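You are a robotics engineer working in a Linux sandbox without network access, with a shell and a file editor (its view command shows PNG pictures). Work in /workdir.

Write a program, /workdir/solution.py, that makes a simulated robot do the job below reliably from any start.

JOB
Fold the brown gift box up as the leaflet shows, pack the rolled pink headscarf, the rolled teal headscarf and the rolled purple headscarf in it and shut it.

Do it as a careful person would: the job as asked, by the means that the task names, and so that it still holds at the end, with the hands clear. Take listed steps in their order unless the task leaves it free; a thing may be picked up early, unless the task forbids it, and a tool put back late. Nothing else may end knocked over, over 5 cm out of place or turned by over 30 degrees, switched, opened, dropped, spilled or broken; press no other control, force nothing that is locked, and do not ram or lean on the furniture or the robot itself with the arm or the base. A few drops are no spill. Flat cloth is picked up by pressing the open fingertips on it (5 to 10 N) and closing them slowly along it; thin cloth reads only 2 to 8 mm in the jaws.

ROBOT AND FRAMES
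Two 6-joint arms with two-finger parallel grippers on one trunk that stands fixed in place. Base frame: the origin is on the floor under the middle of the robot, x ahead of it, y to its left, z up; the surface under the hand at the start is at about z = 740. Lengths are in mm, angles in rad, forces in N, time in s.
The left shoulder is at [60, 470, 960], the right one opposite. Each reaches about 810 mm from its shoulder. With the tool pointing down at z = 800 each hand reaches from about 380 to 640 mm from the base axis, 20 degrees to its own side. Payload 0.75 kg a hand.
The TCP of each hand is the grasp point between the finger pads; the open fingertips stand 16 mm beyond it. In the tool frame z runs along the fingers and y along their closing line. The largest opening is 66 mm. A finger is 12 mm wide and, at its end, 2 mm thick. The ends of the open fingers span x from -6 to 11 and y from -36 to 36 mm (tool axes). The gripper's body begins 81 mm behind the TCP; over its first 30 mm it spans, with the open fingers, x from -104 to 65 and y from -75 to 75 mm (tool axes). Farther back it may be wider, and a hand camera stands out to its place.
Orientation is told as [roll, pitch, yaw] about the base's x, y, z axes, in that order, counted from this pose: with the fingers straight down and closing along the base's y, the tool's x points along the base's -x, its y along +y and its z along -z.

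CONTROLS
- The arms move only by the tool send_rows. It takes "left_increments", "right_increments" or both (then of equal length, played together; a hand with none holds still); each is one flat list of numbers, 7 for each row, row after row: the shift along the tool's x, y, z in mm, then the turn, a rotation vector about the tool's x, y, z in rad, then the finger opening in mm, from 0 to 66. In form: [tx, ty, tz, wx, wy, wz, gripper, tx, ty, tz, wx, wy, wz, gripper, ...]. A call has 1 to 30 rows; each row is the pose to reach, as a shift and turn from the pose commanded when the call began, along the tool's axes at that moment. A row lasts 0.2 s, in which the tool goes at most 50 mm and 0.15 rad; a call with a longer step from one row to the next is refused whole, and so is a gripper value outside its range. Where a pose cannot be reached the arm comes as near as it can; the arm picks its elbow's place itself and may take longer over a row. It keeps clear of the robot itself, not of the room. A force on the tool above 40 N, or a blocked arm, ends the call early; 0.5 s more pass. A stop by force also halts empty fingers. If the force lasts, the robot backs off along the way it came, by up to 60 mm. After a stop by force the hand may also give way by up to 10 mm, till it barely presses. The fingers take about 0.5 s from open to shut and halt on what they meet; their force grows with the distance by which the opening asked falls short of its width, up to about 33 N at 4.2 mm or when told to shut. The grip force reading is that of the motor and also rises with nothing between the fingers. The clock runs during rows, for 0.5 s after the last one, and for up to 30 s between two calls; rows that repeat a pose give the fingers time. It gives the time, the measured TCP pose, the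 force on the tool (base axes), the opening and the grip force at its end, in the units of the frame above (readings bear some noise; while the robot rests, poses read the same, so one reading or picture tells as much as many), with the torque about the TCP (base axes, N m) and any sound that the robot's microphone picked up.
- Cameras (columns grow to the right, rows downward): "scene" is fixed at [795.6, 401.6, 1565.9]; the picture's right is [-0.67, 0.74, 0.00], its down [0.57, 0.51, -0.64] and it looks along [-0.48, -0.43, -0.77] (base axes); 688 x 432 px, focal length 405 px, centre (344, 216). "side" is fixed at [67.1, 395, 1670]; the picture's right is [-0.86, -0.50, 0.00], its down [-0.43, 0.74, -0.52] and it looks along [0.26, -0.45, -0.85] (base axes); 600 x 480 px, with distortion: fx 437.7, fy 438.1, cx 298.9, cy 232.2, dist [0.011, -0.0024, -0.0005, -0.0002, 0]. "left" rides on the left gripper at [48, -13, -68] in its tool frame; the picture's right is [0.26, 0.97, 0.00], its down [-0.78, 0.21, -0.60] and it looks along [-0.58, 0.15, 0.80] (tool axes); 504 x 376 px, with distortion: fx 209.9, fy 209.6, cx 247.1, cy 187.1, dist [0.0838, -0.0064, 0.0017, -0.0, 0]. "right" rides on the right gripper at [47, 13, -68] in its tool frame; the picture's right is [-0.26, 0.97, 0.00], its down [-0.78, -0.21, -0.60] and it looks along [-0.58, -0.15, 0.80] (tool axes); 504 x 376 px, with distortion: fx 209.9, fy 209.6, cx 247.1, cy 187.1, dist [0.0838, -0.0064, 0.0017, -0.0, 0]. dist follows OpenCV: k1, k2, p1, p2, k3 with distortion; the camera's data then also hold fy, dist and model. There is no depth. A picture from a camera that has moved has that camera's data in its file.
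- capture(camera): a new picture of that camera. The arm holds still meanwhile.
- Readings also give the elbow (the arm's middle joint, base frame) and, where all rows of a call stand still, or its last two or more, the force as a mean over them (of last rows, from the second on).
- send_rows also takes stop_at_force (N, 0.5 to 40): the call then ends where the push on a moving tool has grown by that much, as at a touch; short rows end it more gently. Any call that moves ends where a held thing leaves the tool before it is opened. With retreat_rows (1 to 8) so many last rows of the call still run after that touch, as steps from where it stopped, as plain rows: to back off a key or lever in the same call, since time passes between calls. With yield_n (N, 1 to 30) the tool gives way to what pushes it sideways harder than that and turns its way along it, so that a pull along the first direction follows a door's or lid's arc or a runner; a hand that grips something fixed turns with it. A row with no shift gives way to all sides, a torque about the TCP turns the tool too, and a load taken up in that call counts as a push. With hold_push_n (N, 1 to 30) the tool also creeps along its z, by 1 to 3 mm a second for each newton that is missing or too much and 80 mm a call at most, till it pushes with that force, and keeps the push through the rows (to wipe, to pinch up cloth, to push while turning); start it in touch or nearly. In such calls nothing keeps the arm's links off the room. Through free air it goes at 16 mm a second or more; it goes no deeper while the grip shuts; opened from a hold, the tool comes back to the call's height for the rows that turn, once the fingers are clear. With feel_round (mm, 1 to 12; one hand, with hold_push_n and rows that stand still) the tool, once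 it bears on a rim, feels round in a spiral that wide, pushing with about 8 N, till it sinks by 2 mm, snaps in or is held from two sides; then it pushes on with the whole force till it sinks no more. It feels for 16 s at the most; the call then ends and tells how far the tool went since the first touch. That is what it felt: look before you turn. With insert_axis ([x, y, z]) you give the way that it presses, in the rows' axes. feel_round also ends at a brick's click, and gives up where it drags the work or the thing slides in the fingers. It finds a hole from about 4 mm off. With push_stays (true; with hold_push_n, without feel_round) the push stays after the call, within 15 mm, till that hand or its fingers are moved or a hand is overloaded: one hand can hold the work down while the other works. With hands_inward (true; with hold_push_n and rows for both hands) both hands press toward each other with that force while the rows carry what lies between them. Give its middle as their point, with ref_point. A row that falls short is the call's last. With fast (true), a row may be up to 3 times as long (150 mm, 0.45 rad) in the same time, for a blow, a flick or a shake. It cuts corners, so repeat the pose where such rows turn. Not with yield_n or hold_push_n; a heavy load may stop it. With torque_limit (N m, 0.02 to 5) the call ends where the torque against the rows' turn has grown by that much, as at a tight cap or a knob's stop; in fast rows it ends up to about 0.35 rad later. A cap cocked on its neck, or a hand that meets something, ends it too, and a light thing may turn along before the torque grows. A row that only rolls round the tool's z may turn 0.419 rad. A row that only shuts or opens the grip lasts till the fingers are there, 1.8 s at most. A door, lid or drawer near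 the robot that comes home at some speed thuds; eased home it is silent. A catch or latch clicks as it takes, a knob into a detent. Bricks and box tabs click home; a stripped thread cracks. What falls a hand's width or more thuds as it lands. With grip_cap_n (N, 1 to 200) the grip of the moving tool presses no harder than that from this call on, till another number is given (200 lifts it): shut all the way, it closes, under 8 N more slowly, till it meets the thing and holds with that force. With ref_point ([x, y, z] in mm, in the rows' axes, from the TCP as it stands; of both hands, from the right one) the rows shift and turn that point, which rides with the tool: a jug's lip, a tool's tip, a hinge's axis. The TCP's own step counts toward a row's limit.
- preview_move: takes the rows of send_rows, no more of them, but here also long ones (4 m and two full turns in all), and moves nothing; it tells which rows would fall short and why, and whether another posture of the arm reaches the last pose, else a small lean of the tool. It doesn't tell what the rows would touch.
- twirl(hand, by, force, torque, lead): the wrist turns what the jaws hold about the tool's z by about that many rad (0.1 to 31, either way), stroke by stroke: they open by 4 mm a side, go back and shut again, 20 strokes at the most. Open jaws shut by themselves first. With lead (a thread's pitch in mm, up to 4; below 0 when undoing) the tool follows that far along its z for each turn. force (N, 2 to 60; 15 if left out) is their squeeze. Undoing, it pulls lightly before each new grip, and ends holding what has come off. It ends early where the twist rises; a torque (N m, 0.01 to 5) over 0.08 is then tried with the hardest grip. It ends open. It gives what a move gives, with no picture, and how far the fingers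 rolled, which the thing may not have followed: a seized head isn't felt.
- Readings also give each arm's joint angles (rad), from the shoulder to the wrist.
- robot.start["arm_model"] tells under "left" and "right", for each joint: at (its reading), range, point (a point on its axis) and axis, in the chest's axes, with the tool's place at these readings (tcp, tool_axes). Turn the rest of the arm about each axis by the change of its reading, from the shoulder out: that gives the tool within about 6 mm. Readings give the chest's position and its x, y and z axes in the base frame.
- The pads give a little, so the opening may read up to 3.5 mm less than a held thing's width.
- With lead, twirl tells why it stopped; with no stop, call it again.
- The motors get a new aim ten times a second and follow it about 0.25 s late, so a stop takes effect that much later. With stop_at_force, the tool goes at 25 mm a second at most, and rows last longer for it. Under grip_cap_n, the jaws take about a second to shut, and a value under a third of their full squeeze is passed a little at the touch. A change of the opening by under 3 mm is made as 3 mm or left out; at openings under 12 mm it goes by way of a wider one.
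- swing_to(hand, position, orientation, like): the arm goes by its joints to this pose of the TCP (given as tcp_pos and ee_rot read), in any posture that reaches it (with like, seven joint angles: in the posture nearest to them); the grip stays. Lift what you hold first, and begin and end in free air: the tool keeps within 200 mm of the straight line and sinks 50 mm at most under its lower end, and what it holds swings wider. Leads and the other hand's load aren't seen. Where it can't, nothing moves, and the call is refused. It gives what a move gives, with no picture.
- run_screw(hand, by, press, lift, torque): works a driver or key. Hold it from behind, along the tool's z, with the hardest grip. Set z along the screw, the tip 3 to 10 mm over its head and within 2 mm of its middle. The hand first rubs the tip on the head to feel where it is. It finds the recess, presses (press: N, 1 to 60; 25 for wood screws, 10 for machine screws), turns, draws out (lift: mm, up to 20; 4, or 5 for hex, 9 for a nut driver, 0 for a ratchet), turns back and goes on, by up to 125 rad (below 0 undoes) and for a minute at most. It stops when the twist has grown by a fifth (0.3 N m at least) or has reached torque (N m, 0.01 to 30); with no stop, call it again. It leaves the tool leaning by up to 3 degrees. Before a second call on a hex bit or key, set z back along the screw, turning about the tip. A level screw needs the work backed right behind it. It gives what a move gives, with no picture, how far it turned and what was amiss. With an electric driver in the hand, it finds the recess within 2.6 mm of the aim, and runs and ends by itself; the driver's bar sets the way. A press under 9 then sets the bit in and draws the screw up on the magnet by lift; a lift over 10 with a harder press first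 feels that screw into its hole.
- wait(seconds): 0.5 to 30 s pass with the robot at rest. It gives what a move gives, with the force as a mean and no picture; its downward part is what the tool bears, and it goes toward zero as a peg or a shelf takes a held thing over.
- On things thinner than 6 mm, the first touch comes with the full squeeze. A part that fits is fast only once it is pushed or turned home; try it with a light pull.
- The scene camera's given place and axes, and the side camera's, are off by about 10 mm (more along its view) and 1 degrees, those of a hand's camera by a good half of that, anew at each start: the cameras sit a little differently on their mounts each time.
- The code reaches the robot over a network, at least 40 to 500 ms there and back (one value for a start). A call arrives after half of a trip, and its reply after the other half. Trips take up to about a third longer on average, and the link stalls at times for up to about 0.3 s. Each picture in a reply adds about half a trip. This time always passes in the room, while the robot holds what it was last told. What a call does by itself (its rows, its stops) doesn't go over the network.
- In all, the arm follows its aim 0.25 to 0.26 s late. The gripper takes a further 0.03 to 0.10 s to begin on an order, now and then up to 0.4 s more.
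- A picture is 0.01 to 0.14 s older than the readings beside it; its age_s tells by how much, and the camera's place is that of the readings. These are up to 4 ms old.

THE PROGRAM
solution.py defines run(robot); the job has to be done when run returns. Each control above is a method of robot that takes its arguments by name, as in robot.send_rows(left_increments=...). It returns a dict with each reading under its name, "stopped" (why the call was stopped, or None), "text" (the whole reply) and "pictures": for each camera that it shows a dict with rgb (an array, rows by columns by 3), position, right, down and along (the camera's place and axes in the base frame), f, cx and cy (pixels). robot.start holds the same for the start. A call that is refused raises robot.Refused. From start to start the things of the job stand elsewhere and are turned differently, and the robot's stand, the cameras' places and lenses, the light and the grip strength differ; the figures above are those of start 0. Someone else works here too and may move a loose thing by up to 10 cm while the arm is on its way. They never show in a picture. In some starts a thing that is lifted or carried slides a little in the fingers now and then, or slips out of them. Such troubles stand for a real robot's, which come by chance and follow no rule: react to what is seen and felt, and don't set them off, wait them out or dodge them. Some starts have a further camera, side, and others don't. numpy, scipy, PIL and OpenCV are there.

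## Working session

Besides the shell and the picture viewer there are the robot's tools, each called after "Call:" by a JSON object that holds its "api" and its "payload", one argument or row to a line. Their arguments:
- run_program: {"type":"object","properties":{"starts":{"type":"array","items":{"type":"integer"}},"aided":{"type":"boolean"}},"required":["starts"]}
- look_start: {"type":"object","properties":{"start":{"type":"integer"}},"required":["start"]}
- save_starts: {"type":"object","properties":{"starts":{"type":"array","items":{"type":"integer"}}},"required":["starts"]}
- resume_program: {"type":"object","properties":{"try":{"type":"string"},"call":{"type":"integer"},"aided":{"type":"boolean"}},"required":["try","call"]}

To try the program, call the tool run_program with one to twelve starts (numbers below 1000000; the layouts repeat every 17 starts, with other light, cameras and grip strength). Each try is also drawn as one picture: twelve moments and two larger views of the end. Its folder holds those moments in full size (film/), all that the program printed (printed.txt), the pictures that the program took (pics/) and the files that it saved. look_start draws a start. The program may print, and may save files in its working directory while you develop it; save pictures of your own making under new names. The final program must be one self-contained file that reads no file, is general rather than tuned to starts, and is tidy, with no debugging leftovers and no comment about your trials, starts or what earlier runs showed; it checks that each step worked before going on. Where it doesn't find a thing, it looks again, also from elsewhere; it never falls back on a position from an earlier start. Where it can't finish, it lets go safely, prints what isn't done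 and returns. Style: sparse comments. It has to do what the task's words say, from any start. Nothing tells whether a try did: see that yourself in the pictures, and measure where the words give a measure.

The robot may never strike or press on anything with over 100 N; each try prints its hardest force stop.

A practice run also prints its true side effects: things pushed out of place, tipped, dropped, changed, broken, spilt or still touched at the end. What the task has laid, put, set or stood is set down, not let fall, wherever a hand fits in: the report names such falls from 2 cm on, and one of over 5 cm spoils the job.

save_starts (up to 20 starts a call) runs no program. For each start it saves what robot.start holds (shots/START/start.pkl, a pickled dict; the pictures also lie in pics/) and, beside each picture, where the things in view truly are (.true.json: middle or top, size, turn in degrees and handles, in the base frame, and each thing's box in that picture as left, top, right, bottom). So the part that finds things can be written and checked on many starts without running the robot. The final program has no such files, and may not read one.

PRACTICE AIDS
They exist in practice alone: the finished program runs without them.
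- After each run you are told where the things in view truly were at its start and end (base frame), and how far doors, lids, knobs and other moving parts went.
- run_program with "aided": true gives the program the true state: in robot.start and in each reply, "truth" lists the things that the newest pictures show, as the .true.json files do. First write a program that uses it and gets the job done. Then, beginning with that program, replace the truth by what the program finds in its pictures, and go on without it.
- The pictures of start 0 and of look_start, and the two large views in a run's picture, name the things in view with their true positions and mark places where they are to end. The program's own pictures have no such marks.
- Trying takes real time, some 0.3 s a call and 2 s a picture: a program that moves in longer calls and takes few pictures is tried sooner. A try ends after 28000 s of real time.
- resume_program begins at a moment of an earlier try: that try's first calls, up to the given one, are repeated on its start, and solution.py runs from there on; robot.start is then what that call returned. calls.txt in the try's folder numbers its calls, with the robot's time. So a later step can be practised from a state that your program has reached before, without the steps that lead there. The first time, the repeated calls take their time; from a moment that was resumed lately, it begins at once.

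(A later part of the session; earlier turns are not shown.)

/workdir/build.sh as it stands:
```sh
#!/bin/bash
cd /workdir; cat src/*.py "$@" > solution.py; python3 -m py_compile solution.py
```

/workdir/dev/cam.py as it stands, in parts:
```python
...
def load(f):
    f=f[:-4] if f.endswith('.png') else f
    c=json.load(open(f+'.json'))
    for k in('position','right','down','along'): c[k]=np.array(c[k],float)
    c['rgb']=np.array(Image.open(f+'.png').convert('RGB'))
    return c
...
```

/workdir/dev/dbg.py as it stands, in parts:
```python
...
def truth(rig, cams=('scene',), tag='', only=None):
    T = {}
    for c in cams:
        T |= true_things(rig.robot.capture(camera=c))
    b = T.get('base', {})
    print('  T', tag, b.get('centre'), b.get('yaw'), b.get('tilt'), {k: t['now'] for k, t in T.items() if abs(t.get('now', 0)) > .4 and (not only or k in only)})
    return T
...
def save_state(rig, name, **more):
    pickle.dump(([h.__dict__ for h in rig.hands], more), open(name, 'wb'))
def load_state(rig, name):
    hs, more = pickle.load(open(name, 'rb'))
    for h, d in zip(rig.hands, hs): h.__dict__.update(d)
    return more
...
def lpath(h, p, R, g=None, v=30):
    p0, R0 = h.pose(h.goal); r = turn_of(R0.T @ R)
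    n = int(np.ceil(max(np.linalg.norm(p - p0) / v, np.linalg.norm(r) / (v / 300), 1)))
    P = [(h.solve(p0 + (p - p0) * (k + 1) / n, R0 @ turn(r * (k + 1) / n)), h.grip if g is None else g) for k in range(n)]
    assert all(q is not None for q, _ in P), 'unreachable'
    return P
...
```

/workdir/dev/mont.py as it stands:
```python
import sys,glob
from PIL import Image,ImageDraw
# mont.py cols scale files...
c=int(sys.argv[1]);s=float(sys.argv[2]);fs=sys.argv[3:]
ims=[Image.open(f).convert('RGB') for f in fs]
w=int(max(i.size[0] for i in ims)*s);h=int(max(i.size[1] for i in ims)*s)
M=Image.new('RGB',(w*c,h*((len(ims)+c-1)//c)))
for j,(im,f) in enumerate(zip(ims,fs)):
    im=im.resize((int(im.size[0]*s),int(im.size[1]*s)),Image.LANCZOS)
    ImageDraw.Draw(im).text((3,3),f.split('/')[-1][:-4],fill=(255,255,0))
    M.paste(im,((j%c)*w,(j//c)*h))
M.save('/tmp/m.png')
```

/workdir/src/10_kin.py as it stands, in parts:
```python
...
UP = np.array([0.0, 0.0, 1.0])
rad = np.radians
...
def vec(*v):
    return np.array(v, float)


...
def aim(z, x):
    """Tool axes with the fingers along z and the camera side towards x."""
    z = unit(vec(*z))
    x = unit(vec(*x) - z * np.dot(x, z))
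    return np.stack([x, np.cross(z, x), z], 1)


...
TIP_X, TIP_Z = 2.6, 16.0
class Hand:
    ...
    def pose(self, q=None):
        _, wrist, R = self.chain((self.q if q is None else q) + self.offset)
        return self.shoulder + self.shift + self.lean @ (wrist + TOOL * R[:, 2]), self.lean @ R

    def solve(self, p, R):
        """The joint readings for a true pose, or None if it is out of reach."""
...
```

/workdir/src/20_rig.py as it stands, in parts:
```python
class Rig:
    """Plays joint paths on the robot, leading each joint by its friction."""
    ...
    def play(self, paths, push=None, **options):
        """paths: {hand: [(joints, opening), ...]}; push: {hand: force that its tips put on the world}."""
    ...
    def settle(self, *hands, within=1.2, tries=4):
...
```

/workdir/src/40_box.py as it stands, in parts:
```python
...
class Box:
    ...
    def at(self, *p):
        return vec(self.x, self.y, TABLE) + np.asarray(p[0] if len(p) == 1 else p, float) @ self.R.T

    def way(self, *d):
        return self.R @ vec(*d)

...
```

```bash
cd /workdir && ls runs/010_start4 runs/011_start4 runs/011_start4/pics | head -80; cat runs/011_start4/printed.txt; cat runs/010_start4/calls.txt | head -70; cat shots/4/pics/*scene*.true.json | head -150
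```

```text
runs/010_start4:
calls.txt
film
film.png
pics
printed.txt
solution.py
state.pkl

runs/011_start4:
calls.txt
film
film.png
pics
printed.txt
solution.py
state.pkl

runs/011_start4/pics:
054_scene.json
054_scene.png
063_right.json
063_right.png
066_right.json
066_right.png
079_right.json
079_right.png
081_right.json
081_right.png
083_right.json
083_right.png
085_right.json
085_right.png
088_right.json
088_right.png
090_right.json
090_right.png
092_right.json
092_right.png
095_right.json
095_right.png
097_right.json
097_right.png
099_right.json
099_right.png
102_right.json
102_right.png
104_right.json
104_right.png
106_right.json
106_right.png
109_right.json
109_right.png
112_right.json
112_right.png
lift [-7.6  3.9 34.  33.6] F [-2.7 -3.7  8.5]   T  [402.0, -40.0, 741.0] 0.0 0 {'side-': 6.5}
open [-8.8  3.7 42.5 41.5] F [-3.7 -7.3 16.8]   T  [403.0, -39.0, 742.0] 0.0 0 {'side-': 6.5}
hold [-4.1  8.1 19. ]
held [-13.3   7.7  52.9   7.6] F [-0.2  0.4  1.8]   T  [404.0, -41.0, 741.0] 0.0 0 {'side-': 6.5}
(44, 8) [-21.3   7.6  44.9   7.9] F [-2.2 -2.2  0.7]   T  [404.0, -41.0, 741.0] 0.0 0 {'side-': 6.5}
(36, 20) [-30.2  18.4  36.   18.3] F [-0.3 -0.4 -1.6]   T  [404.0, -42.0, 741.0] 0.0 0 {'side-': 8.2}
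(26, 28) [-39.9  27.1  26.3  27.3] F [ 0.2  0.  -1.7]   T  [404.0, -42.0, 741.0] 0.0 0 {'side-': 8.2}
(12, 30) [-54.2  29.1  12.   29.4] F [-2.  -3.2  1. ]   T  [404.0, -42.0, 741.0] 0.0 0 {'side-': 8.2}
back [-18.6  30.3  47.6  29.7] F [ 2.2  2.1 -1.7]   T  [404.0, -42.0, 741.0] 0.0 0 {'side-': 8.2}
1 [-63.2  27.9   3.   28.2] F [-1.9 -1.8  0.3]   T  [404.0, -42.0, 741.0] 0.0 0 {'side-': 8.2}
back [-23.6  29.7  42.6  29.5] F [ 3.3  3.1 -1.9]   T  [404.0, -42.0, 741.0] 0.0 0 {'side-': 8.2}
-12 [-76.6  26.8 -10.4  27.1] F [-2.6 -2.2  0.2]   T  [404.0, -42.0, 741.0] 0.0 0 {'side-': 8.2}
back [-21.8  27.6  44.4  27.4] F [ 2.7  2.7 -2.6]   T  [404.0, -43.0, 741.0] 0.0 0 {'side-': 8.2}
-22 [-87.6  28.1 -21.4  28.3] F [-1.6 -2.6  0.5]   T  [404.0, -43.0, 741.0] 0.0 0 {'side-': 8.2}
back [-22.8  29.9  43.4  30. ] F [ 2.7  2.9 -2. ]   T  [404.0, -43.0, 741.0] 0.0 0 {'side-': 8.2}
-32 [-96.1  26.7 -29.9  27.2] F [-3.  -1.2  0.4]   T  [404.0, -43.0, 741.0] 0.0 0 {'side-': 8.2}
back [-21.4  28.   44.8  27.9] F [ 1.2  2.8 -1.9]   T  [404.0, -43.0, 741.0] 0.0 0 {'side-': 8.2}
later [-21.4  28.   44.8  27.9] F [ 1.2  2.8 -1.9]   T  [404.0, -44.0, 741.0] 0.0 0 {'side-': 8.2}
1 2.2 s send_rows
2 8.8 s send_rows
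3 9.5 s send_rows
4 9.6 s capture
5 12.8 s send_rows
6 12.8 s capture
7 15.9 s send_rows
8 15.9 s capture
9 18.4 s send_rows
10 18.4 s capture
11 20.6 s send_rows
12 20.7 s capture
13 24.7 s send_rows
14 30.0 s send_rows
15 30.1 s capture
16 34.9 s send_rows
17 34.9 s capture
18 37.5 s send_rows
19 37.6 s capture
20 39.8 s send_rows
21 39.9 s capture
22 42.3 s send_rows
23 47.7 s send_rows
24 48.6 s send_rows
25 50.0 s send_rows
26 50.8 s send_rows
27 51.5 s send_rows
28 52.3 s send_rows
29 52.3 s capture
30 53.3 s send_rows
31 53.4 s capture
32 54.4 s send_rows
33 54.4 s capture
34 55.8 s send_rows
35 55.9 s capture
36 57.3 s send_rows
37 57.3 s capture
38 58.7 s send_rows
39 58.8 s capture
40 60.0 s send_rows
41 60.0 s capture
42 65.6 s wait
43 65.7 s capture
44 65.7 s capture
{"time_s": 0.0, "things": [{"name": "brown gift box", "centre": [401.0, -42.0, 741.0], "size": [193.0, 143.0, 3.0], "yaw": 0.0, "tilt": 0, "foot_top_z": [740.0, 743.0], "box": [260, 235, 354, 301]}, {"name": "rolled pink headscarf", "centre": [529.0, 325.0, 752.0], "size": [42.0, 100.0, 25.0], "yaw": 117.0, "tilt": 0, "foot_top_z": [740.0, 765.0], "box": [315, 131, 353, 158]}, {"name": "brown gift box inside", "top": [401.0, -40.0, 743.0], "size": [166.0, 106.0], "yaw": 0.0}, {"name": "rolled teal headscarf", "centre": [333.0, -296.0, 752.0], "size": [42.0, 100.0, 25.0], "yaw": -114.0, "tilt": 0, "foot_top_z": [740.0, 765.0], "box": [259, 360, 315, 392]}, {"name": "rolled purple headscarf", "centre": [509.0, -291.0, 752.0], "size": [42.0, 100.0, 25.0], "yaw": -111.0, "tilt": 0, "foot_top_z": [740.0, 765.0], "box": [350, 343, 403, 372]}, {"name": "brown gift box left back ear", "centre": [280.0, 53.0, 741.0], "handles": [[290.0, 74.0, 741.0]], "moves": "turns", "axis": [1.0, 0.0, 0.0], "pivot": [279.0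, 26.0, 741.0], "now": 0.0, "shut_open": [90.0, 0.0], "box": [237, 230, 255, 251]}, {"name": "brown gift box left lid wing", "centre": [290.0, 147.0, 741.0], "handles": [[276.0, 159.0, 741.0]], "moves": "turns", "axis": [0.0, 1.0, 0.0], "pivot": [308.0, 145.0, 741.0], "now": 0.0, "shut_open": [90.0, 0.0], "box": [238, 196, 255, 229]}, {"name": "brown gift box inner wall", "centre": [401.0, -192.0, 741.0], "handles": [[401.0, -207.0, 741.0]], "moves": "turns", "axis": [-1.0, 0.0, 0.0], "pivot": [401.0, -168.0, 741.0], "now": -0.0, "shut_open": [90.0, 0.0], "box": [268, 308, 360, 343]}, {"name": "brown gift box wall top", "centre": [401.0, -165.0, 741.0], "moves": "turns", "axis": [-1.0, 0.0, 0.0], "pivot": [401.0, -161.0, 741.0], "now": -0.0, "shut_open": [90.0, 0.0], "box": [267, 305, 357, 322]}, {"name": "brown gift box left side", "centre": [280.0, -42.0, 741.0], "moves": "turns", "axis": [0.0, 1.0, 0.0], "pivot": [304.0, -42.0, 741.0], "now": 0.0, "shut_open": [90.0, 0.0], "box": [237, 249, 264, 303]}, {"name": "brown gift box front wall", "centre": [401.0, -137.0, 741.0], "moves": "turns", "axis": [-1.0, 0.0, 0.0], "pivot": [401.0, -113.0, 741.0], "now": -0.0, "shut_open": [90.0, 0.0], "box": [263, 286, 359, 321]}, {"name": "brown gift box back wall", "centre": [401.0, 54.0, 741.0], "moves": "turns", "axis": [1.0, 0.0, 0.0], "pivot": [401.0, 30.0, 741.0], "now": -0.0, "shut_open": [90.0, 0.0], "box": [286, 219, 342, 243]}, {"name": "brown gift box left front ear", "centre": [281.0, -139.0, 741.0], "handles": [[290.0, -162.0, 741.0]], "moves": "turns", "axis": [-1.0, 0.0, 0.0], "pivot": [280.0, -110.0, 741.0], "now": -0.0, "shut_open": [90.0, 0.0], "box": [242, 299, 265, 327]}, {"name": "brown gift box lid", "centre": [400.0, 145.0, 741.0], "moves": "turns", "axis": [1.0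, 0.0, 0.0], "pivot": [401.0, 78.0, 741.0], "now": -0.0, "shut_open": [90.0, 0.0], "box": [264, 184, 336, 227]}, {"name": "brown gift box lid flap", "centre": [400.0, 231.0, 741.0], "handles": [[400.0, 243.0, 741.0]], "moves": "turns", "axis": [1.0, 0.0, 0.0], "pivot": [400.0, 211.0, 741.0], "now": 0.0, "shut_open": [90.0, 0.0], "box": [286, 169, 319, 185]}, {"name": "brown gift box right front ear", "centre": [522.0, -139.0, 741.0], "handles": [[517.0, -162.0, 741.0]], "moves": "turns", "axis": [-1.0, 0.0, 0.0], "pivot": [522.0, -110.0, 741.0], "now": -0.0, "shut_open": [90.0, 0.0], "box": [355, 282, 378, 309]}]}
```

View /workdir/start0/pics/000_scene.png

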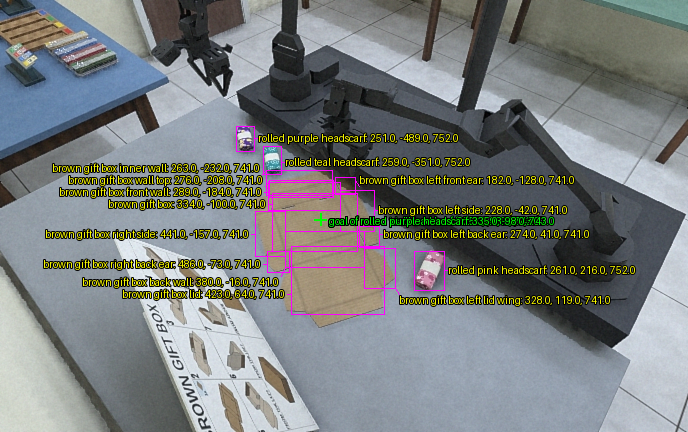

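```bash
cd /workdir && cat > dev/exp.py <<'EOF'
def run(robot):
    rig = Rig(robot); box = Box(**load_state(rig, '/workdir/runs/011_start4/state.pkl')['box']); L, H = rig.hands
    box.x += 2; box.y -= 2
    def show(tag):
        p, R = H.pose(); tips = sorted([tuple((box.R.T @ (p + R @ vec(TIP_X, s * (H.width / 2 + .2), TIP_Z) - box.at(-96.5, -35, 0)) * (-1, 1, 1))) for s in (1, -1)])
        print(tag, np.array(tips).ravel()[[3,5]], 'F', H.force, end=' '); truth(rig, ('right',))
    def tip(u, z, th):
        R = aim(box.way(np.sin(rad(th)), .45, -np.cos(rad(th))), box.way(0, -1, 0))
        return box.at(-96.5 - u, -45, z) - R @ vec(TIP_X, 0, TIP_Z), R
    p, R = H.pose(); rig.play({H: lpath(H, p + 30 * UP, R)})
    rig.play({H: lpath(H, *tip(58, 30, 0), g=0)})
    rig.play({H: lpath(H, *tip(58, 10, 15))}); rig.settle(H); show('pre')
    rig.play({H: lpath(H, *tip(56, 3, 15))}); rig.settle(H); show('low')
    rig.play({H: lpath(H, *tip(46, 3, 15), v=4)}); show('in')
    for a in (15, 30, 45, 60):
        rig.play({H: lpath(H, *tip(47 * np.cos(rad(a)) + 1, 48 * np.sin(rad(a)) - 8 - a / 10, 15), v=4)}); show(a)
    rig.play({H: lpath(H, *tip(54, 12, 15), v=8)}); show('back')
    for u in (3, -7, -17, -27, -37):
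        rig.play({H: lpath(H, *tip(25, 22, 15), v=8)})
        rig.play({H: lpath(H, *tip(u, 24, 15), v=8)}); show(u)
        rig.play({H: lpath(H, *tip(25, 22, 15), v=8)})
        rig.play({H: lpath(H, *tip(54, 12, 15), v=8)}); show('back')
    robot.wait(seconds=20); show('later')
    save_state(rig, 'state.pkl', box=vars(box))
EOF
./build.sh dev/dbg.py dev/exp.py; tail -3 runs/011_start4/calls.txt
```

```text
91 115.5 s capture
92 136.1 s wait
93 136.2 s capture
```

Call:
{"api": "resume_program", "payload": {
  "try": "011_start4",
  "call": 112,
  "aided": true
}}

```text
refused: call: 1 to 93 in that try
```

Call:
{"api": "resume_program", "payload": {
  "try": "011_start4",
  "call": 93,
  "aided": true
}}

```text
start 4: the program crashed; ended at 138 s after 2 calls; force stops 0; side effects: scarf box is still touched; picture: runs/012_start4/film.png
truly, at the start (base frame, mm): brown gift box middle [401.0, -42.0, 741.0], turned 0.0 degrees; rolled pink headscarf middle [529.0, 325.0, 752.0], turned 117.0 degrees; brown gift box inside top [401.0, -40.0, 743.0], turned 0.0 degrees; rolled teal headscarf middle [333.0, -296.0, 752.0], turned -114.0 degrees; rolled purple headscarf middle [509.0, -291.0, 752.0], turned -111.0 degrees; brown gift box left back ear middle [280.0, 53.0, 741.0], turned to 0.0 degrees (shut 90.0, open 0.0); brown gift box left lid wing middle [290.0, 147.0, 741.0], turned to 0.0 degrees (shut 90.0, open 0.0); brown gift box inner wall middle [401.0, -192.0, 741.0], turned to -0.0 degrees (shut 90.0, open 0.0); brown gift box wall top middle [401.0, -165.0, 741.0], turned to -0.0 degrees (shut 90.0, open 0.0); brown gift box left side middle [280.0, -42.0, 741.0], turned to 0.0 degrees (shut 90.0, open 0.0); brown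 gift box front wall middle [401.0, -137.0, 741.0], turned to -0.0 degrees (shut 90.0, open 0.0); brown gift box back wall middle [401.0, 54.0, 741.0], turned to -0.0 degrees (shut 90.0, open 0.0); brown gift box left front ear middle [281.0, -139.0, 741.0], turned to -0.0 degrees (shut 90.0, open 0.0); brown gift box lid middle [400.0, 145.0, 741.0], turned to -0.0 degrees (shut 90.0, open 0.0); brown gift box lid flap middle [400.0, 231.0, 741.0], turned to 0.0 degrees (shut 90.0, open 0.0); brown gift box right front ear middle [522.0, -139.0, 741.0], turned to -0.0 degrees (shut 90.0, open 0.0)
truly, at the end (base frame, mm): brown gift box middle [404.0, -44.0, 741.0], turned 0.0 degrees; rolled pink headscarf middle [529.0, 325.0, 752.0], turned 117.0 degrees; brown gift box inside top [404.0, -42.0, 743.0], turned 0.0 degrees; rolled teal headscarf middle [333.0, -296.0, 752.0], turned -114.0 degrees; rolled purple headscarf middle [509.0, -291.0, 752.0], turned -111.0 degrees; brown gift box back wall middle [405.0, 52.0, 742.0], turned to 0.0 degrees (shut 90.0, open 0.0); brown gift box right back ear middle [525.0, 51.0, 742.0], turned to 0.1 degrees (shut 90.0, open 0.0); brown gift box left front ear middle [284.0, -141.0, 745.0], turned to -0.0 degrees (shut 90.0, open 0.0); brown gift box left side middle [284.0, -43.0, 745.0], turned to 8.2 degrees (shut 90.0, open 0.0); brown gift box right side middle [525.0, -44.0, 742.0], turned to 0.0 degrees (shut 90.0, open 0.0); brown gift box lid middle [405.0, 142.0, 742.0], turned to -0.0 degrees (shut 90.0, open 0.0); brown gift box right lid wing middle [515.0, 145.0, 742.0], turned to 0.0 degrees (shut 90.0, open 0.0); brown gift box left back ear middle [284.0, 52.0, 745.0], turned to 0.0 degrees (shut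 90.0, open 0.0); brown gift box front wall middle [404.0, -140.0, 742.0], turned to 0.0 degrees (shut 90.0, open 0.0); brown gift box right front ear middle [525.0, -142.0, 742.0], turned to 0.0 degrees (shut 90.0, open 0.0); brown gift box wall top middle [404.0, -167.0, 742.0], turned to -0.0 degrees (shut 90.0, open 0.0)
truly, parts that move: brown gift box left back ear turns from 90 (shut) to 0 (open) degrees: 0 at the start, 0 to 0 on the way, 0 at the end; brown gift box left lid wing turns from 90 (shut) to 0 (open) degrees: 0 at the start, 0 to 0 on the way, 0 at the end; brown gift box inner wall turns from 90 (shut) to 0 (open) degrees: -0 at the start, -0 to -0 on the way, -0 at the end; brown gift box wall top turns from 90 (shut) to 0 (open) degrees: -0 at the start, -0 to -0 on the way, -0 at the end; brown gift box left side turns from 90 (shut) to 0 (open) degrees: 0 at the start, 0 to 8.2 on the way, 8.2 at the end; brown gift box front wall turns from 90 (shut) to 0 (open) degrees: -0 at the start, -0 to 0.1 on the way, 0 at the end; brown gift box back wall turns from 90 (shut) to 0 (open) degrees: -0 at the start, -0 to 0.1 on the way, 0 at the end; brown gift box left front ear turns from 90 (shut) to 0 (open) degrees: -0 at the start, -0 to -0 on the way, -0 at the end
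Traceback (most recent call last):
  File "solution.py", line 520, in run
    rig.play({H: lpath(H, *tip(58, 10, 15))}); rig.settle(H); show('pre')
                 ~~~~~^^^^^^^^^^^^^^^^^^^^^
  File "solution.py", line 490, in lpath
    assert all(q is not None for q, _ in P), 'unreachable'
           ~~~^^^^^^^^^^^^^^^^^^^^^^^^^^^^^
AssertionError: unreachable
```

```bash
cd /workdir && sed -i 's/, 15))/, 0))/g; s/, 15), v=/, 0), v=/g; s/, \.45, -np/, .3, -np/' dev/exp.py && ./build.sh dev/dbg.py dev/exp.py && grep -n "tip(" dev/exp.py
```

```text
7:    def tip(u, z, th):
11:    rig.play({H: lpath(H, *tip(58, 30, 0), g=0)})
12:    rig.play({H: lpath(H, *tip(58, 10, 0))}); rig.settle(H); show('pre')
13:    rig.play({H: lpath(H, *tip(56, 3, 0))}); rig.settle(H); show('low')
14:    rig.play({H: lpath(H, *tip(46, 3, 0), v=4)}); show('in')
16:        rig.play({H: lpath(H, *tip(47 * np.cos(rad(a)) + 1, 48 * np.sin(rad(a)) - 8 - a / 10, 0), v=4)}); show(a)
17:    rig.play({H: lpath(H, *tip(54, 12, 0), v=8)}); show('back')
19:        rig.play({H: lpath(H, *tip(25, 22, 0), v=8)})
20:        rig.play({H: lpath(H, *tip(u, 24, 0), v=8)}); show(u)
21:        rig.play({H: lpath(H, *tip(25, 22, 0), v=8)})
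22:        rig.play({H: lpath(H, *tip(54, 12, 0), v=8)}); show('back')
```

Call:
{"api": "resume_program", "payload": {
  "try": "011_start4",
  "call": 93,
  "aided": true
}}

```text
start 4: the program ran to its end; ended at 202 s after 52 calls; force stops 0; side effects: scarf box is still touched; picture: runs/013_start4/film.png
truly, at the start (base frame, mm): brown gift box middle [401.0, -42.0, 741.0], turned 0.0 degrees; rolled pink headscarf middle [529.0, 325.0, 752.0], turned 117.0 degrees; brown gift box inside top [401.0, -40.0, 743.0], turned 0.0 degrees; rolled teal headscarf middle [333.0, -296.0, 752.0], turned -114.0 degrees; rolled purple headscarf middle [509.0, -291.0, 752.0], turned -111.0 degrees; brown gift box left back ear middle [280.0, 53.0, 741.0], turned to 0.0 degrees (shut 90.0, open 0.0); brown gift box left lid wing middle [290.0, 147.0, 741.0], turned to 0.0 degrees (shut 90.0, open 0.0); brown gift box inner wall middle [401.0, -192.0, 741.0], turned to -0.0 degrees (shut 90.0, open 0.0); brown gift box wall top middle [401.0, -165.0, 741.0], turned to -0.0 degrees (shut 90.0, open 0.0); brown gift box left side middle [280.0, -42.0, 741.0], turned to 0.0 degrees (shut 90.0, open 0.0); brown gift box front wall middle [401.0, -137.0, 741.0], turned to -0.0 degrees (shut 90.0, open 0.0); brown gift box back wall middle [401.0, 54.0, 741.0], turned to -0.0 degrees (shut 90.0, open 0.0); brown gift box left front ear middle [281.0, -139.0, 741.0], turned to -0.0 degrees (shut 90.0, open 0.0); brown gift box lid middle [400.0, 145.0, 741.0], turned to -0.0 degrees (shut 90.0, open 0.0); brown gift box lid flap middle [400.0, 231.0, 741.0], turned to 0.0 degrees (shut 90.0, open 0.0); brown gift box right front ear middle [522.0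, -139.0, 741.0], turned to -0.0 degrees (shut 90.0, open 0.0)
truly, at the end (base frame, mm): brown gift box middle [411.0, -46.0, 741.0], turned 3.0 degrees; rolled pink headscarf middle [529.0, 325.0, 752.0], turned 117.0 degrees; brown gift box inside top [410.0, -44.0, 743.0], turned 3.0 degrees; rolled teal headscarf middle [333.0, -296.0, 752.0], turned -114.0 degrees; rolled purple headscarf middle [509.0, -291.0, 752.0], turned -111.0 degrees; brown gift box left side middle [290.0, -51.0, 744.0], turned to 7.0 degrees (shut 90.0, open 0.0); brown gift box back wall middle [406.0, 50.0, 742.0], turned to 0.0 degrees (shut 90.0, open 0.0); brown gift box right back ear middle [527.0, 55.0, 742.0], turned to 0.1 degrees (shut 90.0, open 0.0); brown gift box left front ear middle [295.0, -148.0, 744.0], turned to -0.0 degrees (shut 90.0, open 0.0); brown gift box right side middle [531.0, -40.0, 742.0], turned to 0.0 degrees (shut 90.0, open 0.0); brown gift box lid middle [402.0, 141.0, 742.0], turned to -0.0 degrees (shut 90.0, open 0.0); brown gift box right lid wing middle [512.0, 148.0, 742.0], turned to 0.0 degrees (shut 90.0, open 0.0); brown gift box left back ear middle [286.0, 44.0, 744.0], turned to 0.0 degrees (shut 90.0, open 0.0); brown gift box front wall middle [415.0, -141.0, 742.0], turned to 0.0 degrees (shut 90.0, open 0.0); brown gift box right front ear middle [535.0, -137.0, 742.0], turned to 0.0 degrees (shut 90.0, open 0.0); brown gift box wall top middle [416.0, -169.0, 742.0], turned to -0.0 degrees (shut 90.0, open 0.0)
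truly, parts that move: brown gift box left back ear turns from 90 (shut) to 0 (open) degrees: 0 at the start, 0 to 0 on the way, 0 at the end; brown gift box left lid wing turns from 90 (shut) to 0 (open) degrees: 0 at the start, 0 to 0 on the way, 0 at the end; brown gift box inner wall turns from 90 (shut) to 0 (open) degrees: -0 at the start, -0 to -0 on the way, -0 at the end; brown gift box wall top turns from 90 (shut) to 0 (open) degrees: -0 at the start, -0 to -0 on the way, -0 at the end; brown gift box left side turns from 90 (shut) to 0 (open) degrees: 0 at the start, 0 to 21.3 on the way, 7 at the end; brown gift box front wall turns from 90 (shut) to 0 (open) degrees: -0 at the start, -0 to -0 on the way, 0 at the end; brown gift box back wall turns from 90 (shut) to 0 (open) degrees: -0 at the start, -0 to -0 on the way, 0 at the end; brown gift box left front ear turns from 90 (shut) to 0 (open) degrees: -0 at the start, -0 to -0 on the way, -0 at the end
pre [58.4 10.1] F [0.4 0.5 0.4]   T  [404.0, -44.0, 741.0] 0.0 0 {'side-': 8.2}
low [55.4  2.7] F [1.7 0.5 0.6]   T  [404.0, -44.0, 741.0] 0.0 0 {'side-': 8.2}
in [55.4  2. ] F [-6.5 -4.5  8.2]   T  [404.0, -44.0, 741.0] 0.0 0 {'side-': 8.2}
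15 [54.8  1.8] F [-10.4  -6.6  12. ]   T  [404.0, -44.0, 741.0] 0.0 0 {'side-': 8.2}
30 [47.4  6.6] F [-4.2 -1.4 -3.6]   T  [406.0, -45.0, 741.0] 1.0 0 {'side-': 12.0}
45 [43.5 13.8] F [-7.3 -3.3 -3.1]   T  [407.0, -46.0, 742.0] 1.0 0 {'side-': 21.3}
60 [12.1 31.3] F [-0.6 -1.9 -1.6]   T  [412.0, -45.0, 741.0] 2.0 0 {'side-': 7.0}
back [47.3 14.6] F [ 1.2 -0.1  1.3]   T  [411.0, -45.0, 741.0] 2.0 0 {'side-': 7.0}
3 [ 0.7 23.9] F [-3.  -1.6  0.5]   T  [411.0, -45.0, 741.0] 2.0 0 {'side-': 7.0}
back [52.3 13.7] F [ 1.2  1.9 -2.6]   T  [411.0, -45.0, 741.0] 2.0 0 {'side-': 7.0}
-7 [-6.4 23.1] F [-1.  -1.6  0.1]   T  [411.0, -45.0, 741.0] 2.0 0 {'side-': 7.0}
back [52.  13.4] F [ 2.1  2.5 -1.5]   T  [411.0, -45.0, 741.0] 2.0 0 {'side-': 7.0}
-17 [-16.7  23.8] F [-2.  -1.7  0.9]   T  [411.0, -45.0, 741.0] 3.0 0 {'side-': 7.0}
back [54.6 12.7] F [ 1.2  3.8 -1.5]   T  [411.0, -45.0, 741.0] 3.0 0 {'side-': 7.0}
-27 [-23.5  23.1] F [-2.  -2.   1.9]   T  [411.0, -45.0, 741.0] 3.0 0 {'side-': 7.0}
back [53.2 12. ] F [ 2.5  2.4 -1.8]   T  [411.0, -45.0, 741.0] 3.0 0 {'side-': 7.0}
-37 [-34.6  22.5] F [-2.8 -2.6  1.4]   T  [411.0, -45.0, 741.0] 3.0 0 {'side-': 7.0}
back [53.8 13.9] F [ 2.5  1.9 -2.1]   T  [411.0, -45.0, 741.0] 3.0 0 {'side-': 7.0}
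later [53.8 13.9] F [ 2.5  1.9 -2.1]   T  [411.0, -46.0, 741.0] 3.0 0 {'side-': 7.0}
```

```bash
cd /workdir && python3 -c "
import pickle
for t in ('010','011','013'):
    print(pickle.load(open(f'runs/{t}_start4/state.pkl','rb'))[1]['box'].items().__iter__().__next__(), {k:v for k,v in pickle.load(open(f'runs/{t}_start4/state.pkl','rb'))[1]['box'].items() if k!='angles'})
"; tail -2 runs/013_start4/calls.txt; ls runs/013_start4/pics | head -20; python3 dev/mont.py 3 0.8 $(ls runs/013_start4/pics/*right.png | head -7 | tail -6)
```

```text
('x', np.float64(406.31843984245194)) {'x': np.float64(406.31843984245194), 'y': np.float64(-44.630028193579044), 'yaw': np.float64(0.0006415770742133485)}
('x', np.float64(406.31843984245194)) {'x': np.float64(406.31843984245194), 'y': np.float64(-43.630028193579044), 'yaw': np.float64(0.0006415770742133485)}
('x', np.float64(408.31843984245194)) {'x': np.float64(408.31843984245194), 'y': np.float64(-45.630028193579044), 'yaw': np.float64(0.0006415770742133485)}
144 201.6 s wait
145 201.6 s capture
115_right.json
115_right.png
119_right.json
119_right.png
123_right.json
123_right.png
125_right.json
125_right.png
128_right.json
128_right.png
130_right.json
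130_right.png
132_right.json
132_right.png
134_right.json
134_right.png
136_right.json
136_right.png
140_right.json
140_right.png
```

View /tmp/m.png

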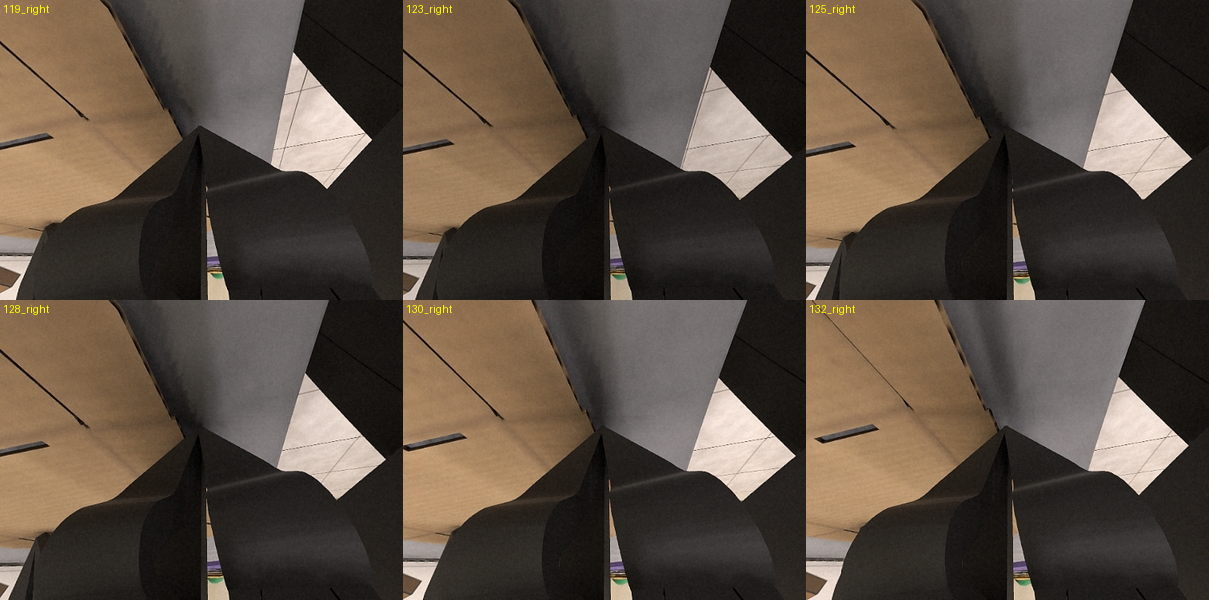

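```bash
cd /workdir && cat > dev/exp.py <<'EOF'
def run(robot):
    rig = Rig(robot); box = Box(**load_state(rig, '/workdir/runs/013_start4/state.pkl')['box']); L, H = rig.hands
    box.x, box.y, box.yaw = 416, -48.6, rad(2.7)
    def show(tag):
        p, R = H.pose(); tips = sorted([tuple((box.R.T @ (p + R @ vec(TIP_X, s * (H.width / 2 + .2), TIP_Z) - box.at(-96.5, -35, 0)) * (-1, 1, 1))) for s in (1, -1)])
        print(tag, np.array(tips).ravel()[[3,5]], 'F', H.force, end=' '); truth(rig, ('right',))
    def tip(u, z, th=15):
        R = aim(box.way(np.sin(rad(th)), .05, -np.cos(rad(th))), box.way(0, -1, 0)); s = -np.sign((R[:, 1] @ box.way(1, 0, 0)))
        return box.at(-96.5 - u, -45, z) - R @ vec(TIP_X, s * 33.2, TIP_Z), R
    p, R = H.pose(); rig.play({H: lpath(H, p + 30 * UP, R, g=66)})
    for th in (20, 15, 10, 5, 0):
        if H.solve(*tip(56, 3, th)) is not None and H.solve(*tip(56, 30, th)) is not None: break
    print('tilt', th)
    rig.play({H: lpath(H, *tip(56, 12, th))}); rig.settle(H); show('pre')
    rig.play({H: lpath(H, *tip(52, 3.5, th))}); rig.settle(H); show('low')
    rig.play({H: lpath(H, *tip(42, 4, th), v=4)}); show('in')
    for u, z in ((38, 9), (34, 14), (29, 19), (22, 22), (12, 24)):
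        rig.play({H: lpath(H, *tip(u, z, th), v=4)}); show((u, z))
    rig.play({H: lpath(H, *tip(30, 18, th), v=8)})
    rig.play({H: lpath(H, *tip(45, 10, th), v=8)}); show('back')
    for u in (1, -10, -20, -30):
        rig.play({H: lpath(H, *tip(28, 18, th), v=5)})
        rig.play({H: lpath(H, *tip(u, 24, th), v=8)}); show(u)
        rig.play({H: lpath(H, *tip(28, 18, th), v=8)}); show('mid')
        rig.play({H: lpath(H, *tip(45, 10, th), v=8)}); show('back')
    robot.wait(seconds=20); show('later')
    save_state(rig, 'state.pkl', box=vars(box))
EOF
./build.sh dev/dbg.py dev/exp.py
```

```text
(no output)
```

Call:
{"api": "resume_program", "payload": {
  "try": "013_start4",
  "call": 145,
  "aided": true
}}

```text
start 4: the program ran to its end; ended at 263 s after 53 calls; force stops 0; side effects: scarf box is still touched; picture: runs/014_start4/film.png
truly, at the start (base frame, mm): brown gift box middle [401.0, -42.0, 741.0], turned 0.0 degrees; rolled pink headscarf middle [529.0, 325.0, 752.0], turned 117.0 degrees; brown gift box inside top [401.0, -40.0, 743.0], turned 0.0 degrees; rolled teal headscarf middle [333.0, -296.0, 752.0], turned -114.0 degrees; rolled purple headscarf middle [509.0, -291.0, 752.0], turned -111.0 degrees; brown gift box left back ear middle [280.0, 53.0, 741.0], turned to 0.0 degrees (shut 90.0, open 0.0); brown gift box left lid wing middle [290.0, 147.0, 741.0], turned to 0.0 degrees (shut 90.0, open 0.0); brown gift box inner wall middle [401.0, -192.0, 741.0], turned to -0.0 degrees (shut 90.0, open 0.0); brown gift box wall top middle [401.0, -165.0, 741.0], turned to -0.0 degrees (shut 90.0, open 0.0); brown gift box left side middle [280.0, -42.0, 741.0], turned to 0.0 degrees (shut 90.0, open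 0.0); brown gift box front wall middle [401.0, -137.0, 741.0], turned to -0.0 degrees (shut 90.0, open 0.0); brown gift box back wall middle [401.0, 54.0, 741.0], turned to -0.0 degrees (shut 90.0, open 0.0); brown gift box left front ear middle [281.0, -139.0, 741.0], turned to -0.0 degrees (shut 90.0, open 0.0); brown gift box lid middle [400.0, 145.0, 741.0], turned to -0.0 degrees (shut 90.0, open 0.0); brown gift box lid flap middle [400.0, 231.0, 741.0], turned to 0.0 degrees (shut 90.0, open 0.0); brown gift box right front ear middle [522.0, -139.0, 741.0], turned to -0.0 degrees (shut 90.0, open 0.0)
truly, at the end (base frame, mm): brown gift box middle [428.0, -48.0, 741.0], turned 11.0 degrees; rolled pink headscarf middle [529.0, 325.0, 752.0], turned 117.0 degrees; brown gift box inside top [427.0, -47.0, 743.0], turned 11.0 degrees; rolled teal headscarf middle [333.0, -296.0, 752.0], turned -114.0 degrees; rolled purple headscarf middle [509.0, -291.0, 752.0], turned -111.0 degrees; brown gift box left side middle [313.0, -70.0, 755.0], turned to 34.4 degrees (shut 90.0, open 0.0); brown gift box back wall middle [410.0, 46.0, 742.0], turned to 0.0 degrees (shut 90.0, open 0.0); brown gift box right back ear middle [528.0, 68.0, 742.0], turned to 0.5 degrees (shut 90.0, open 0.0); brown gift box left front ear middle [332.0, -166.0, 755.0], turned to -0.0 degrees (shut 90.0, open 0.0); brown gift box right side middle [546.0, -26.0, 742.0], turned to 0.0 degrees (shut 90.0, open 0.0); brown gift box left back ear middle [296.0, 23.0, 755.0], turned to 0.0 degrees (shut 90.0, open 0.0); brown gift box lid middle [393.0, 135.0, 742.0], turned to -0.0 degrees (shut 90.0, open 0.0); brown gift box right lid wing middle [500.0, 158.0, 742.0], turned to 0.0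 degrees (shut 90.0, open 0.0); brown gift box front wall middle [446.0, -142.0, 742.0], turned to 0.0 degrees (shut 90.0, open 0.0); brown gift box wall top middle [451.0, -169.0, 742.0], turned to -0.0 degrees (shut 90.0, open 0.0); brown gift box right front ear middle [564.0, -121.0, 742.0], turned to 0.0 degrees (shut 90.0, open 0.0)
truly, parts that move: brown gift box left back ear turns from 90 (shut) to 0 (open) degrees: 0 at the start, 0 to 0 on the way, 0 at the end; brown gift box left lid wing turns from 90 (shut) to 0 (open) degrees: 0 at the start, 0 to 0 on the way, 0 at the end; brown gift box inner wall turns from 90 (shut) to 0 (open) degrees: -0 at the start, -0 to -0 on the way, -0 at the end; brown gift box wall top turns from 90 (shut) to 0 (open) degrees: -0 at the start, -0 to -0 on the way, -0 at the end; brown gift box left side turns from 90 (shut) to 0 (open) degrees: 0 at the start, 0 to 71.9 on the way, 34.4 at the end; brown gift box front wall turns from 90 (shut) to 0 (open) degrees: -0 at the start, -0 to -0 on the way, 0 at the end; brown gift box back wall turns from 90 (shut) to 0 (open) degrees: -0 at the start, -0 to -0 on the way, 0 at the end; brown gift box left front ear turns from 90 (shut) to 0 (open) degrees: -0 at the start, -0 to -0 on the way, -0 at the end
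tilt 20
pre [56.6 12.2] F [ 0.7  2.4 -1.5]   T  [410.0, -46.0, 741.0] 3.0 0 {'side-': 7.0}
low [51.7  3.3] F [-0.9 -1.7 -0.8]   T  [410.0, -46.0, 741.0] 3.0 0 {'side-': 7.0}
in [47.   3.3] F [-5.6 -3.3  2.1]   T  [410.0, -46.0, 741.0] 3.0 0 {'side-': 6.2}
(38, 9) [45.4  6. ] F [-5.3 -1.1 -3.1]   T  [411.0, -46.0, 741.0] 3.0 0 {'side-': 10.0}
(34, 14) [44.2  8.9] F [-7.8 -3.  -2.8]   T  [411.0, -46.0, 741.0] 3.0 0 {'side-': 14.3}
(29, 19) [38.9 13.8] F [-7.8 -5.5 -2.8]   T  [415.0, -45.0, 741.0] 4.0 0 {'side-': 20.6}
(22, 22) [29.3 18.8] F [-8.9 -5.8 -3.3]   T  [421.0, -42.0, 741.0] 5.0 0 {'side-': 28.1}
(12, 24) [ 8.6 27.2] F [-6.5 -4.2  0.4]   T  [424.0, -42.0, 742.0] 6.0 0 {'side-': 53.8}
back [35.  14.3] F [0.3 0.  1.5]   T  [424.0, -42.0, 741.0] 6.0 0 {'side-': 24.2, 'back ear+': 0.5}
1 [ 7.8 24.3] F [-5.7 -3.   2.2]   T  [424.0, -43.0, 741.0] 6.0 0 {'side-': 51.0, 'back ear+': 0.5}
mid [21.1 19.2] F [ 1.7  1.9 -2.5]   T  [425.0, -43.0, 741.0] 7.0 0 {'side-': 33.0, 'back ear+': 0.5}
back [39.6 13.5] F [ 1.4  3.  -1.8]   T  [425.0, -43.0, 741.0] 7.0 0 {'side-': 24.8, 'back ear+': 0.5}
-10 [ 0.6 22.2] F [-6.7 -3.9  1.3]   T  [425.0, -43.0, 741.0] 7.0 0 {'side-': 58.5, 'back ear+': 0.5}
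mid [23.  20.1] F [ 2.   3.5 -1.8]   T  [426.0, -45.0, 741.0] 8.0 0 {'side-': 28.5, 'back ear+': 0.6}
back [41.8 11.7] F [ 1.6  2.1 -0.9]   T  [426.0, -45.0, 741.0] 8.0 0 {'side-': 27.2, 'back ear+': 0.6}
-20 [-6.6 22. ] F [-7.  -3.7  1.1]   T  [426.0, -45.0, 741.0] 8.0 0 {'side-': 64.7, 'back ear+': 0.6}
mid [24.1 20. ] F [ 2.1  2.3 -1.6]   T  [427.0, -47.0, 741.0] 10.0 0 {'side-': 30.6, 'back ear+': 0.6}
back [41.8 12.5] F [ 1.   0.8 -0.1]   T  [427.0, -47.0, 741.0] 10.0 0 {'side-': 30.6, 'back ear+': 0.6}
-30 [-12.7  20.9] F [-9.3 -5.7  4.1]   T  [427.0, -47.0, 741.0] 10.0 0 {'side-': 71.9, 'back ear+': 0.6}
mid [22.8 20.7] F [ 1.6  2.7 -1.9]   T  [429.0, -48.0, 741.0] 11.0 0 {'side-': 34.4, 'back ear+': 0.6}
back [43.  11.3] F [ 0.9 -0.1  0.9]   T  [429.0, -48.0, 741.0] 11.0 0 {'side-': 34.4, 'back ear+': 0.6}
later [43.  11.3] F [ 0.9 -0.1  0.9]   T  [428.0, -48.0, 741.0] 11.0 0 {'side-': 34.4, 'back ear+': 0.5}
```

```bash
cd /workdir
tail -1 runs/014_start4/calls.txt; cat > dev/exp.py <<'EOF'
def run(robot):
    rig = Rig(robot); box = Box(**load_state(rig, '/workdir/runs/014_start4/state.pkl')['box']); L, H = rig.hands
    box.x, box.y, box.yaw = 433.3, -50.6, rad(11)
    def show(tag):
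        p, R = H.pose(); tips = sorted([tuple((box.R.T @ (p + R @ vec(TIP_X, s * (H.width / 2 + .2), TIP_Z) - box.at(-96.5, -35, 0)) * (-1, 1, 1))) for s in (1, -1)])
        print(tag, np.array(tips).ravel()[[3,5]], 'F', H.force, end=' '); truth(rig, ('right',))
    def tip(u, z, th=20):
        R = aim(box.way(np.sin(rad(th)), .4, -np.cos(rad(th))), box.way(0, -1, 0)); s = -np.sign((R[:, 1] @ box.way(1, 0, 0)))
        return box.at(-96.5 - u, 15, z) - R @ vec(TIP_X, s * 33.2, TIP_Z), R
    rig.play({L: [(L.goal, 0)] * 2}, {L: vec(0, 0, -14)}); print(L.force)
    rig.play({H: lpath(H, *tip(45, 10))})
    rig.play({H: lpath(H, *tip(25, 20), v=8)})
    for a in (90, 120, 150, 175, 200):
        arc = lambda a: (36 * np.cos(rad(a)), max(36 * np.sin(rad(a)), -20) + 1.5)
        for b in np.arange(45, a + 1, 15): rig.play({H: lpath(H, *tip(*arc(b)), v=12)})
        show(a)
        for b in np.arange(45, min(a, 170), 30)[::-1]: rig.play({H: lpath(H, *tip(*arc(b)), v=15)})
        rig.play({H: lpath(H, *tip(35, 15), v=10)}); show('back')
    robot.wait(seconds=20); show('later')
    save_state(rig, 'state.pkl', box=vars(box))
EOF
./build.sh dev/dbg.py dev/exp.py
```

```text
198 263.1 s capture
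```

Call:
{"api": "resume_program", "payload": {
  "try": "014_start4",
  "call": 198,
  "aided": true
}}

```text
start 4: the program crashed; ended at 264 s after 1 calls; force stops 0; side effects: scarf box is still touched; picture: runs/015_start4/film.png
truly, at the start (base frame, mm): brown gift box middle [401.0, -42.0, 741.0], turned 0.0 degrees; rolled pink headscarf middle [529.0, 325.0, 752.0], turned 117.0 degrees; brown gift box inside top [401.0, -40.0, 743.0], turned 0.0 degrees; rolled teal headscarf middle [333.0, -296.0, 752.0], turned -114.0 degrees; rolled purple headscarf middle [509.0, -291.0, 752.0], turned -111.0 degrees; brown gift box left back ear middle [280.0, 53.0, 741.0], turned to 0.0 degrees (shut 90.0, open 0.0); brown gift box left lid wing middle [290.0, 147.0, 741.0], turned to 0.0 degrees (shut 90.0, open 0.0); brown gift box inner wall middle [401.0, -192.0, 741.0], turned to -0.0 degrees (shut 90.0, open 0.0); brown gift box wall top middle [401.0, -165.0, 741.0], turned to -0.0 degrees (shut 90.0, open 0.0); brown gift box left side middle [280.0, -42.0, 741.0], turned to 0.0 degrees (shut 90.0, open 0.0); brown gift box front wall middle [401.0, -137.0, 741.0], turned to -0.0 degrees (shut 90.0, open 0.0); brown gift box back wall middle [401.0, 54.0, 741.0], turned to -0.0 degrees (shut 90.0, open 0.0); brown gift box left front ear middle [281.0, -139.0, 741.0], turned to -0.0 degrees (shut 90.0, open 0.0); brown gift box lid middle [400.0, 145.0, 741.0], turned to -0.0 degrees (shut 90.0, open 0.0); brown gift box lid flap middle [400.0, 231.0, 741.0], turned to 0.0 degrees (shut 90.0, open 0.0); brown gift box right front ear middle [522.0, -139.0, 741.0], turned to -0.0 degrees (shut 90.0, open 0.0)
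truly, at the end (base frame, mm): brown gift box middle [426.0, -47.0, 741.0], turned 11.0 degrees; rolled pink headscarf middle [529.0, 325.0, 752.0], turned 117.0 degrees; brown gift box inside top [425.0, -46.0, 743.0], turned 11.0 degrees; rolled teal headscarf middle [333.0, -296.0, 752.0], turned -114.0 degrees; rolled purple headscarf middle [509.0, -291.0, 752.0], turned -111.0 degrees; brown gift box left side middle [311.0, -69.0, 755.0], turned to 34.4 degrees (shut 90.0, open 0.0); brown gift box back wall middle [408.0, 47.0, 742.0], turned to 0.0 degrees (shut 90.0, open 0.0); brown gift box right back ear middle [526.0, 69.0, 742.0], turned to 0.5 degrees (shut 90.0, open 0.0); brown gift box left front ear middle [330.0, -165.0, 755.0], turned to -0.0 degrees (shut 90.0, open 0.0); brown gift box right side middle [544.0, -25.0, 742.0], turned to 0.0 degrees (shut 90.0, open 0.0); brown gift box left back ear middle [294.0, 24.0, 755.0], turned to 0.0 degrees (shut 90.0, open 0.0); brown gift box lid middle [391.0, 136.0, 742.0], turned to -0.0 degrees (shut 90.0, open 0.0); brown gift box right lid wing middle [498.0, 159.0, 742.0], turned to 0.0 degrees (shut 90.0, open 0.0); brown gift box front wall middle [444.0, -141.0, 742.0], turned to 0.0 degrees (shut 90.0, open 0.0); brown gift box wall top middle [449.0, -168.0, 742.0], turned to -0.0 degrees (shut 90.0, open 0.0); brown gift box right front ear middle [562.0, -120.0, 742.0], turned to 0.0 degrees (shut 90.0, open 0.0)
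truly, parts that move: brown gift box left back ear turns from 90 (shut) to 0 (open) degrees: 0 at the start, 0 to 0 on the way, 0 at the end; brown gift box left lid wing turns from 90 (shut) to 0 (open) degrees: 0 at the start, 0 to 0 on the way, 0 at the end; brown gift box inner wall turns from 90 (shut) to 0 (open) degrees: -0 at the start, -0 to -0 on the way, -0 at the end; brown gift box wall top turns from 90 (shut) to 0 (open) degrees: -0 at the start, -0 to -0 on the way, -0 at the end; brown gift box left side turns from 90 (shut) to 0 (open) degrees: 0 at the start, 0 to 71.9 on the way, 34.4 at the end; brown gift box front wall turns from 90 (shut) to 0 (open) degrees: -0 at the start, -0 to -0 on the way, 0 at the end; brown gift box back wall turns from 90 (shut) to 0 (open) degrees: -0 at the start, -0 to -0 on the way, 0 at the end; brown gift box left front ear turns from 90 (shut) to 0 (open) degrees: -0 at the start, -0 to -0 on the way, -0 at the end
[ 7.1 -4.  13.8]
Traceback (most recent call last):
  File "solution.py", line 519, in run
    rig.play({H: lpath(H, *tip(45, 10))})
                 ~~~~~^^^^^^^^^^^^^^^^^
  File "solution.py", line 490, in lpath
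    assert all(q is not None for q, _ in P), 'unreachable'
           ~~~^^^^^^^^^^^^^^^^^^^^^^^^^^^^^
AssertionError: unreachable
```

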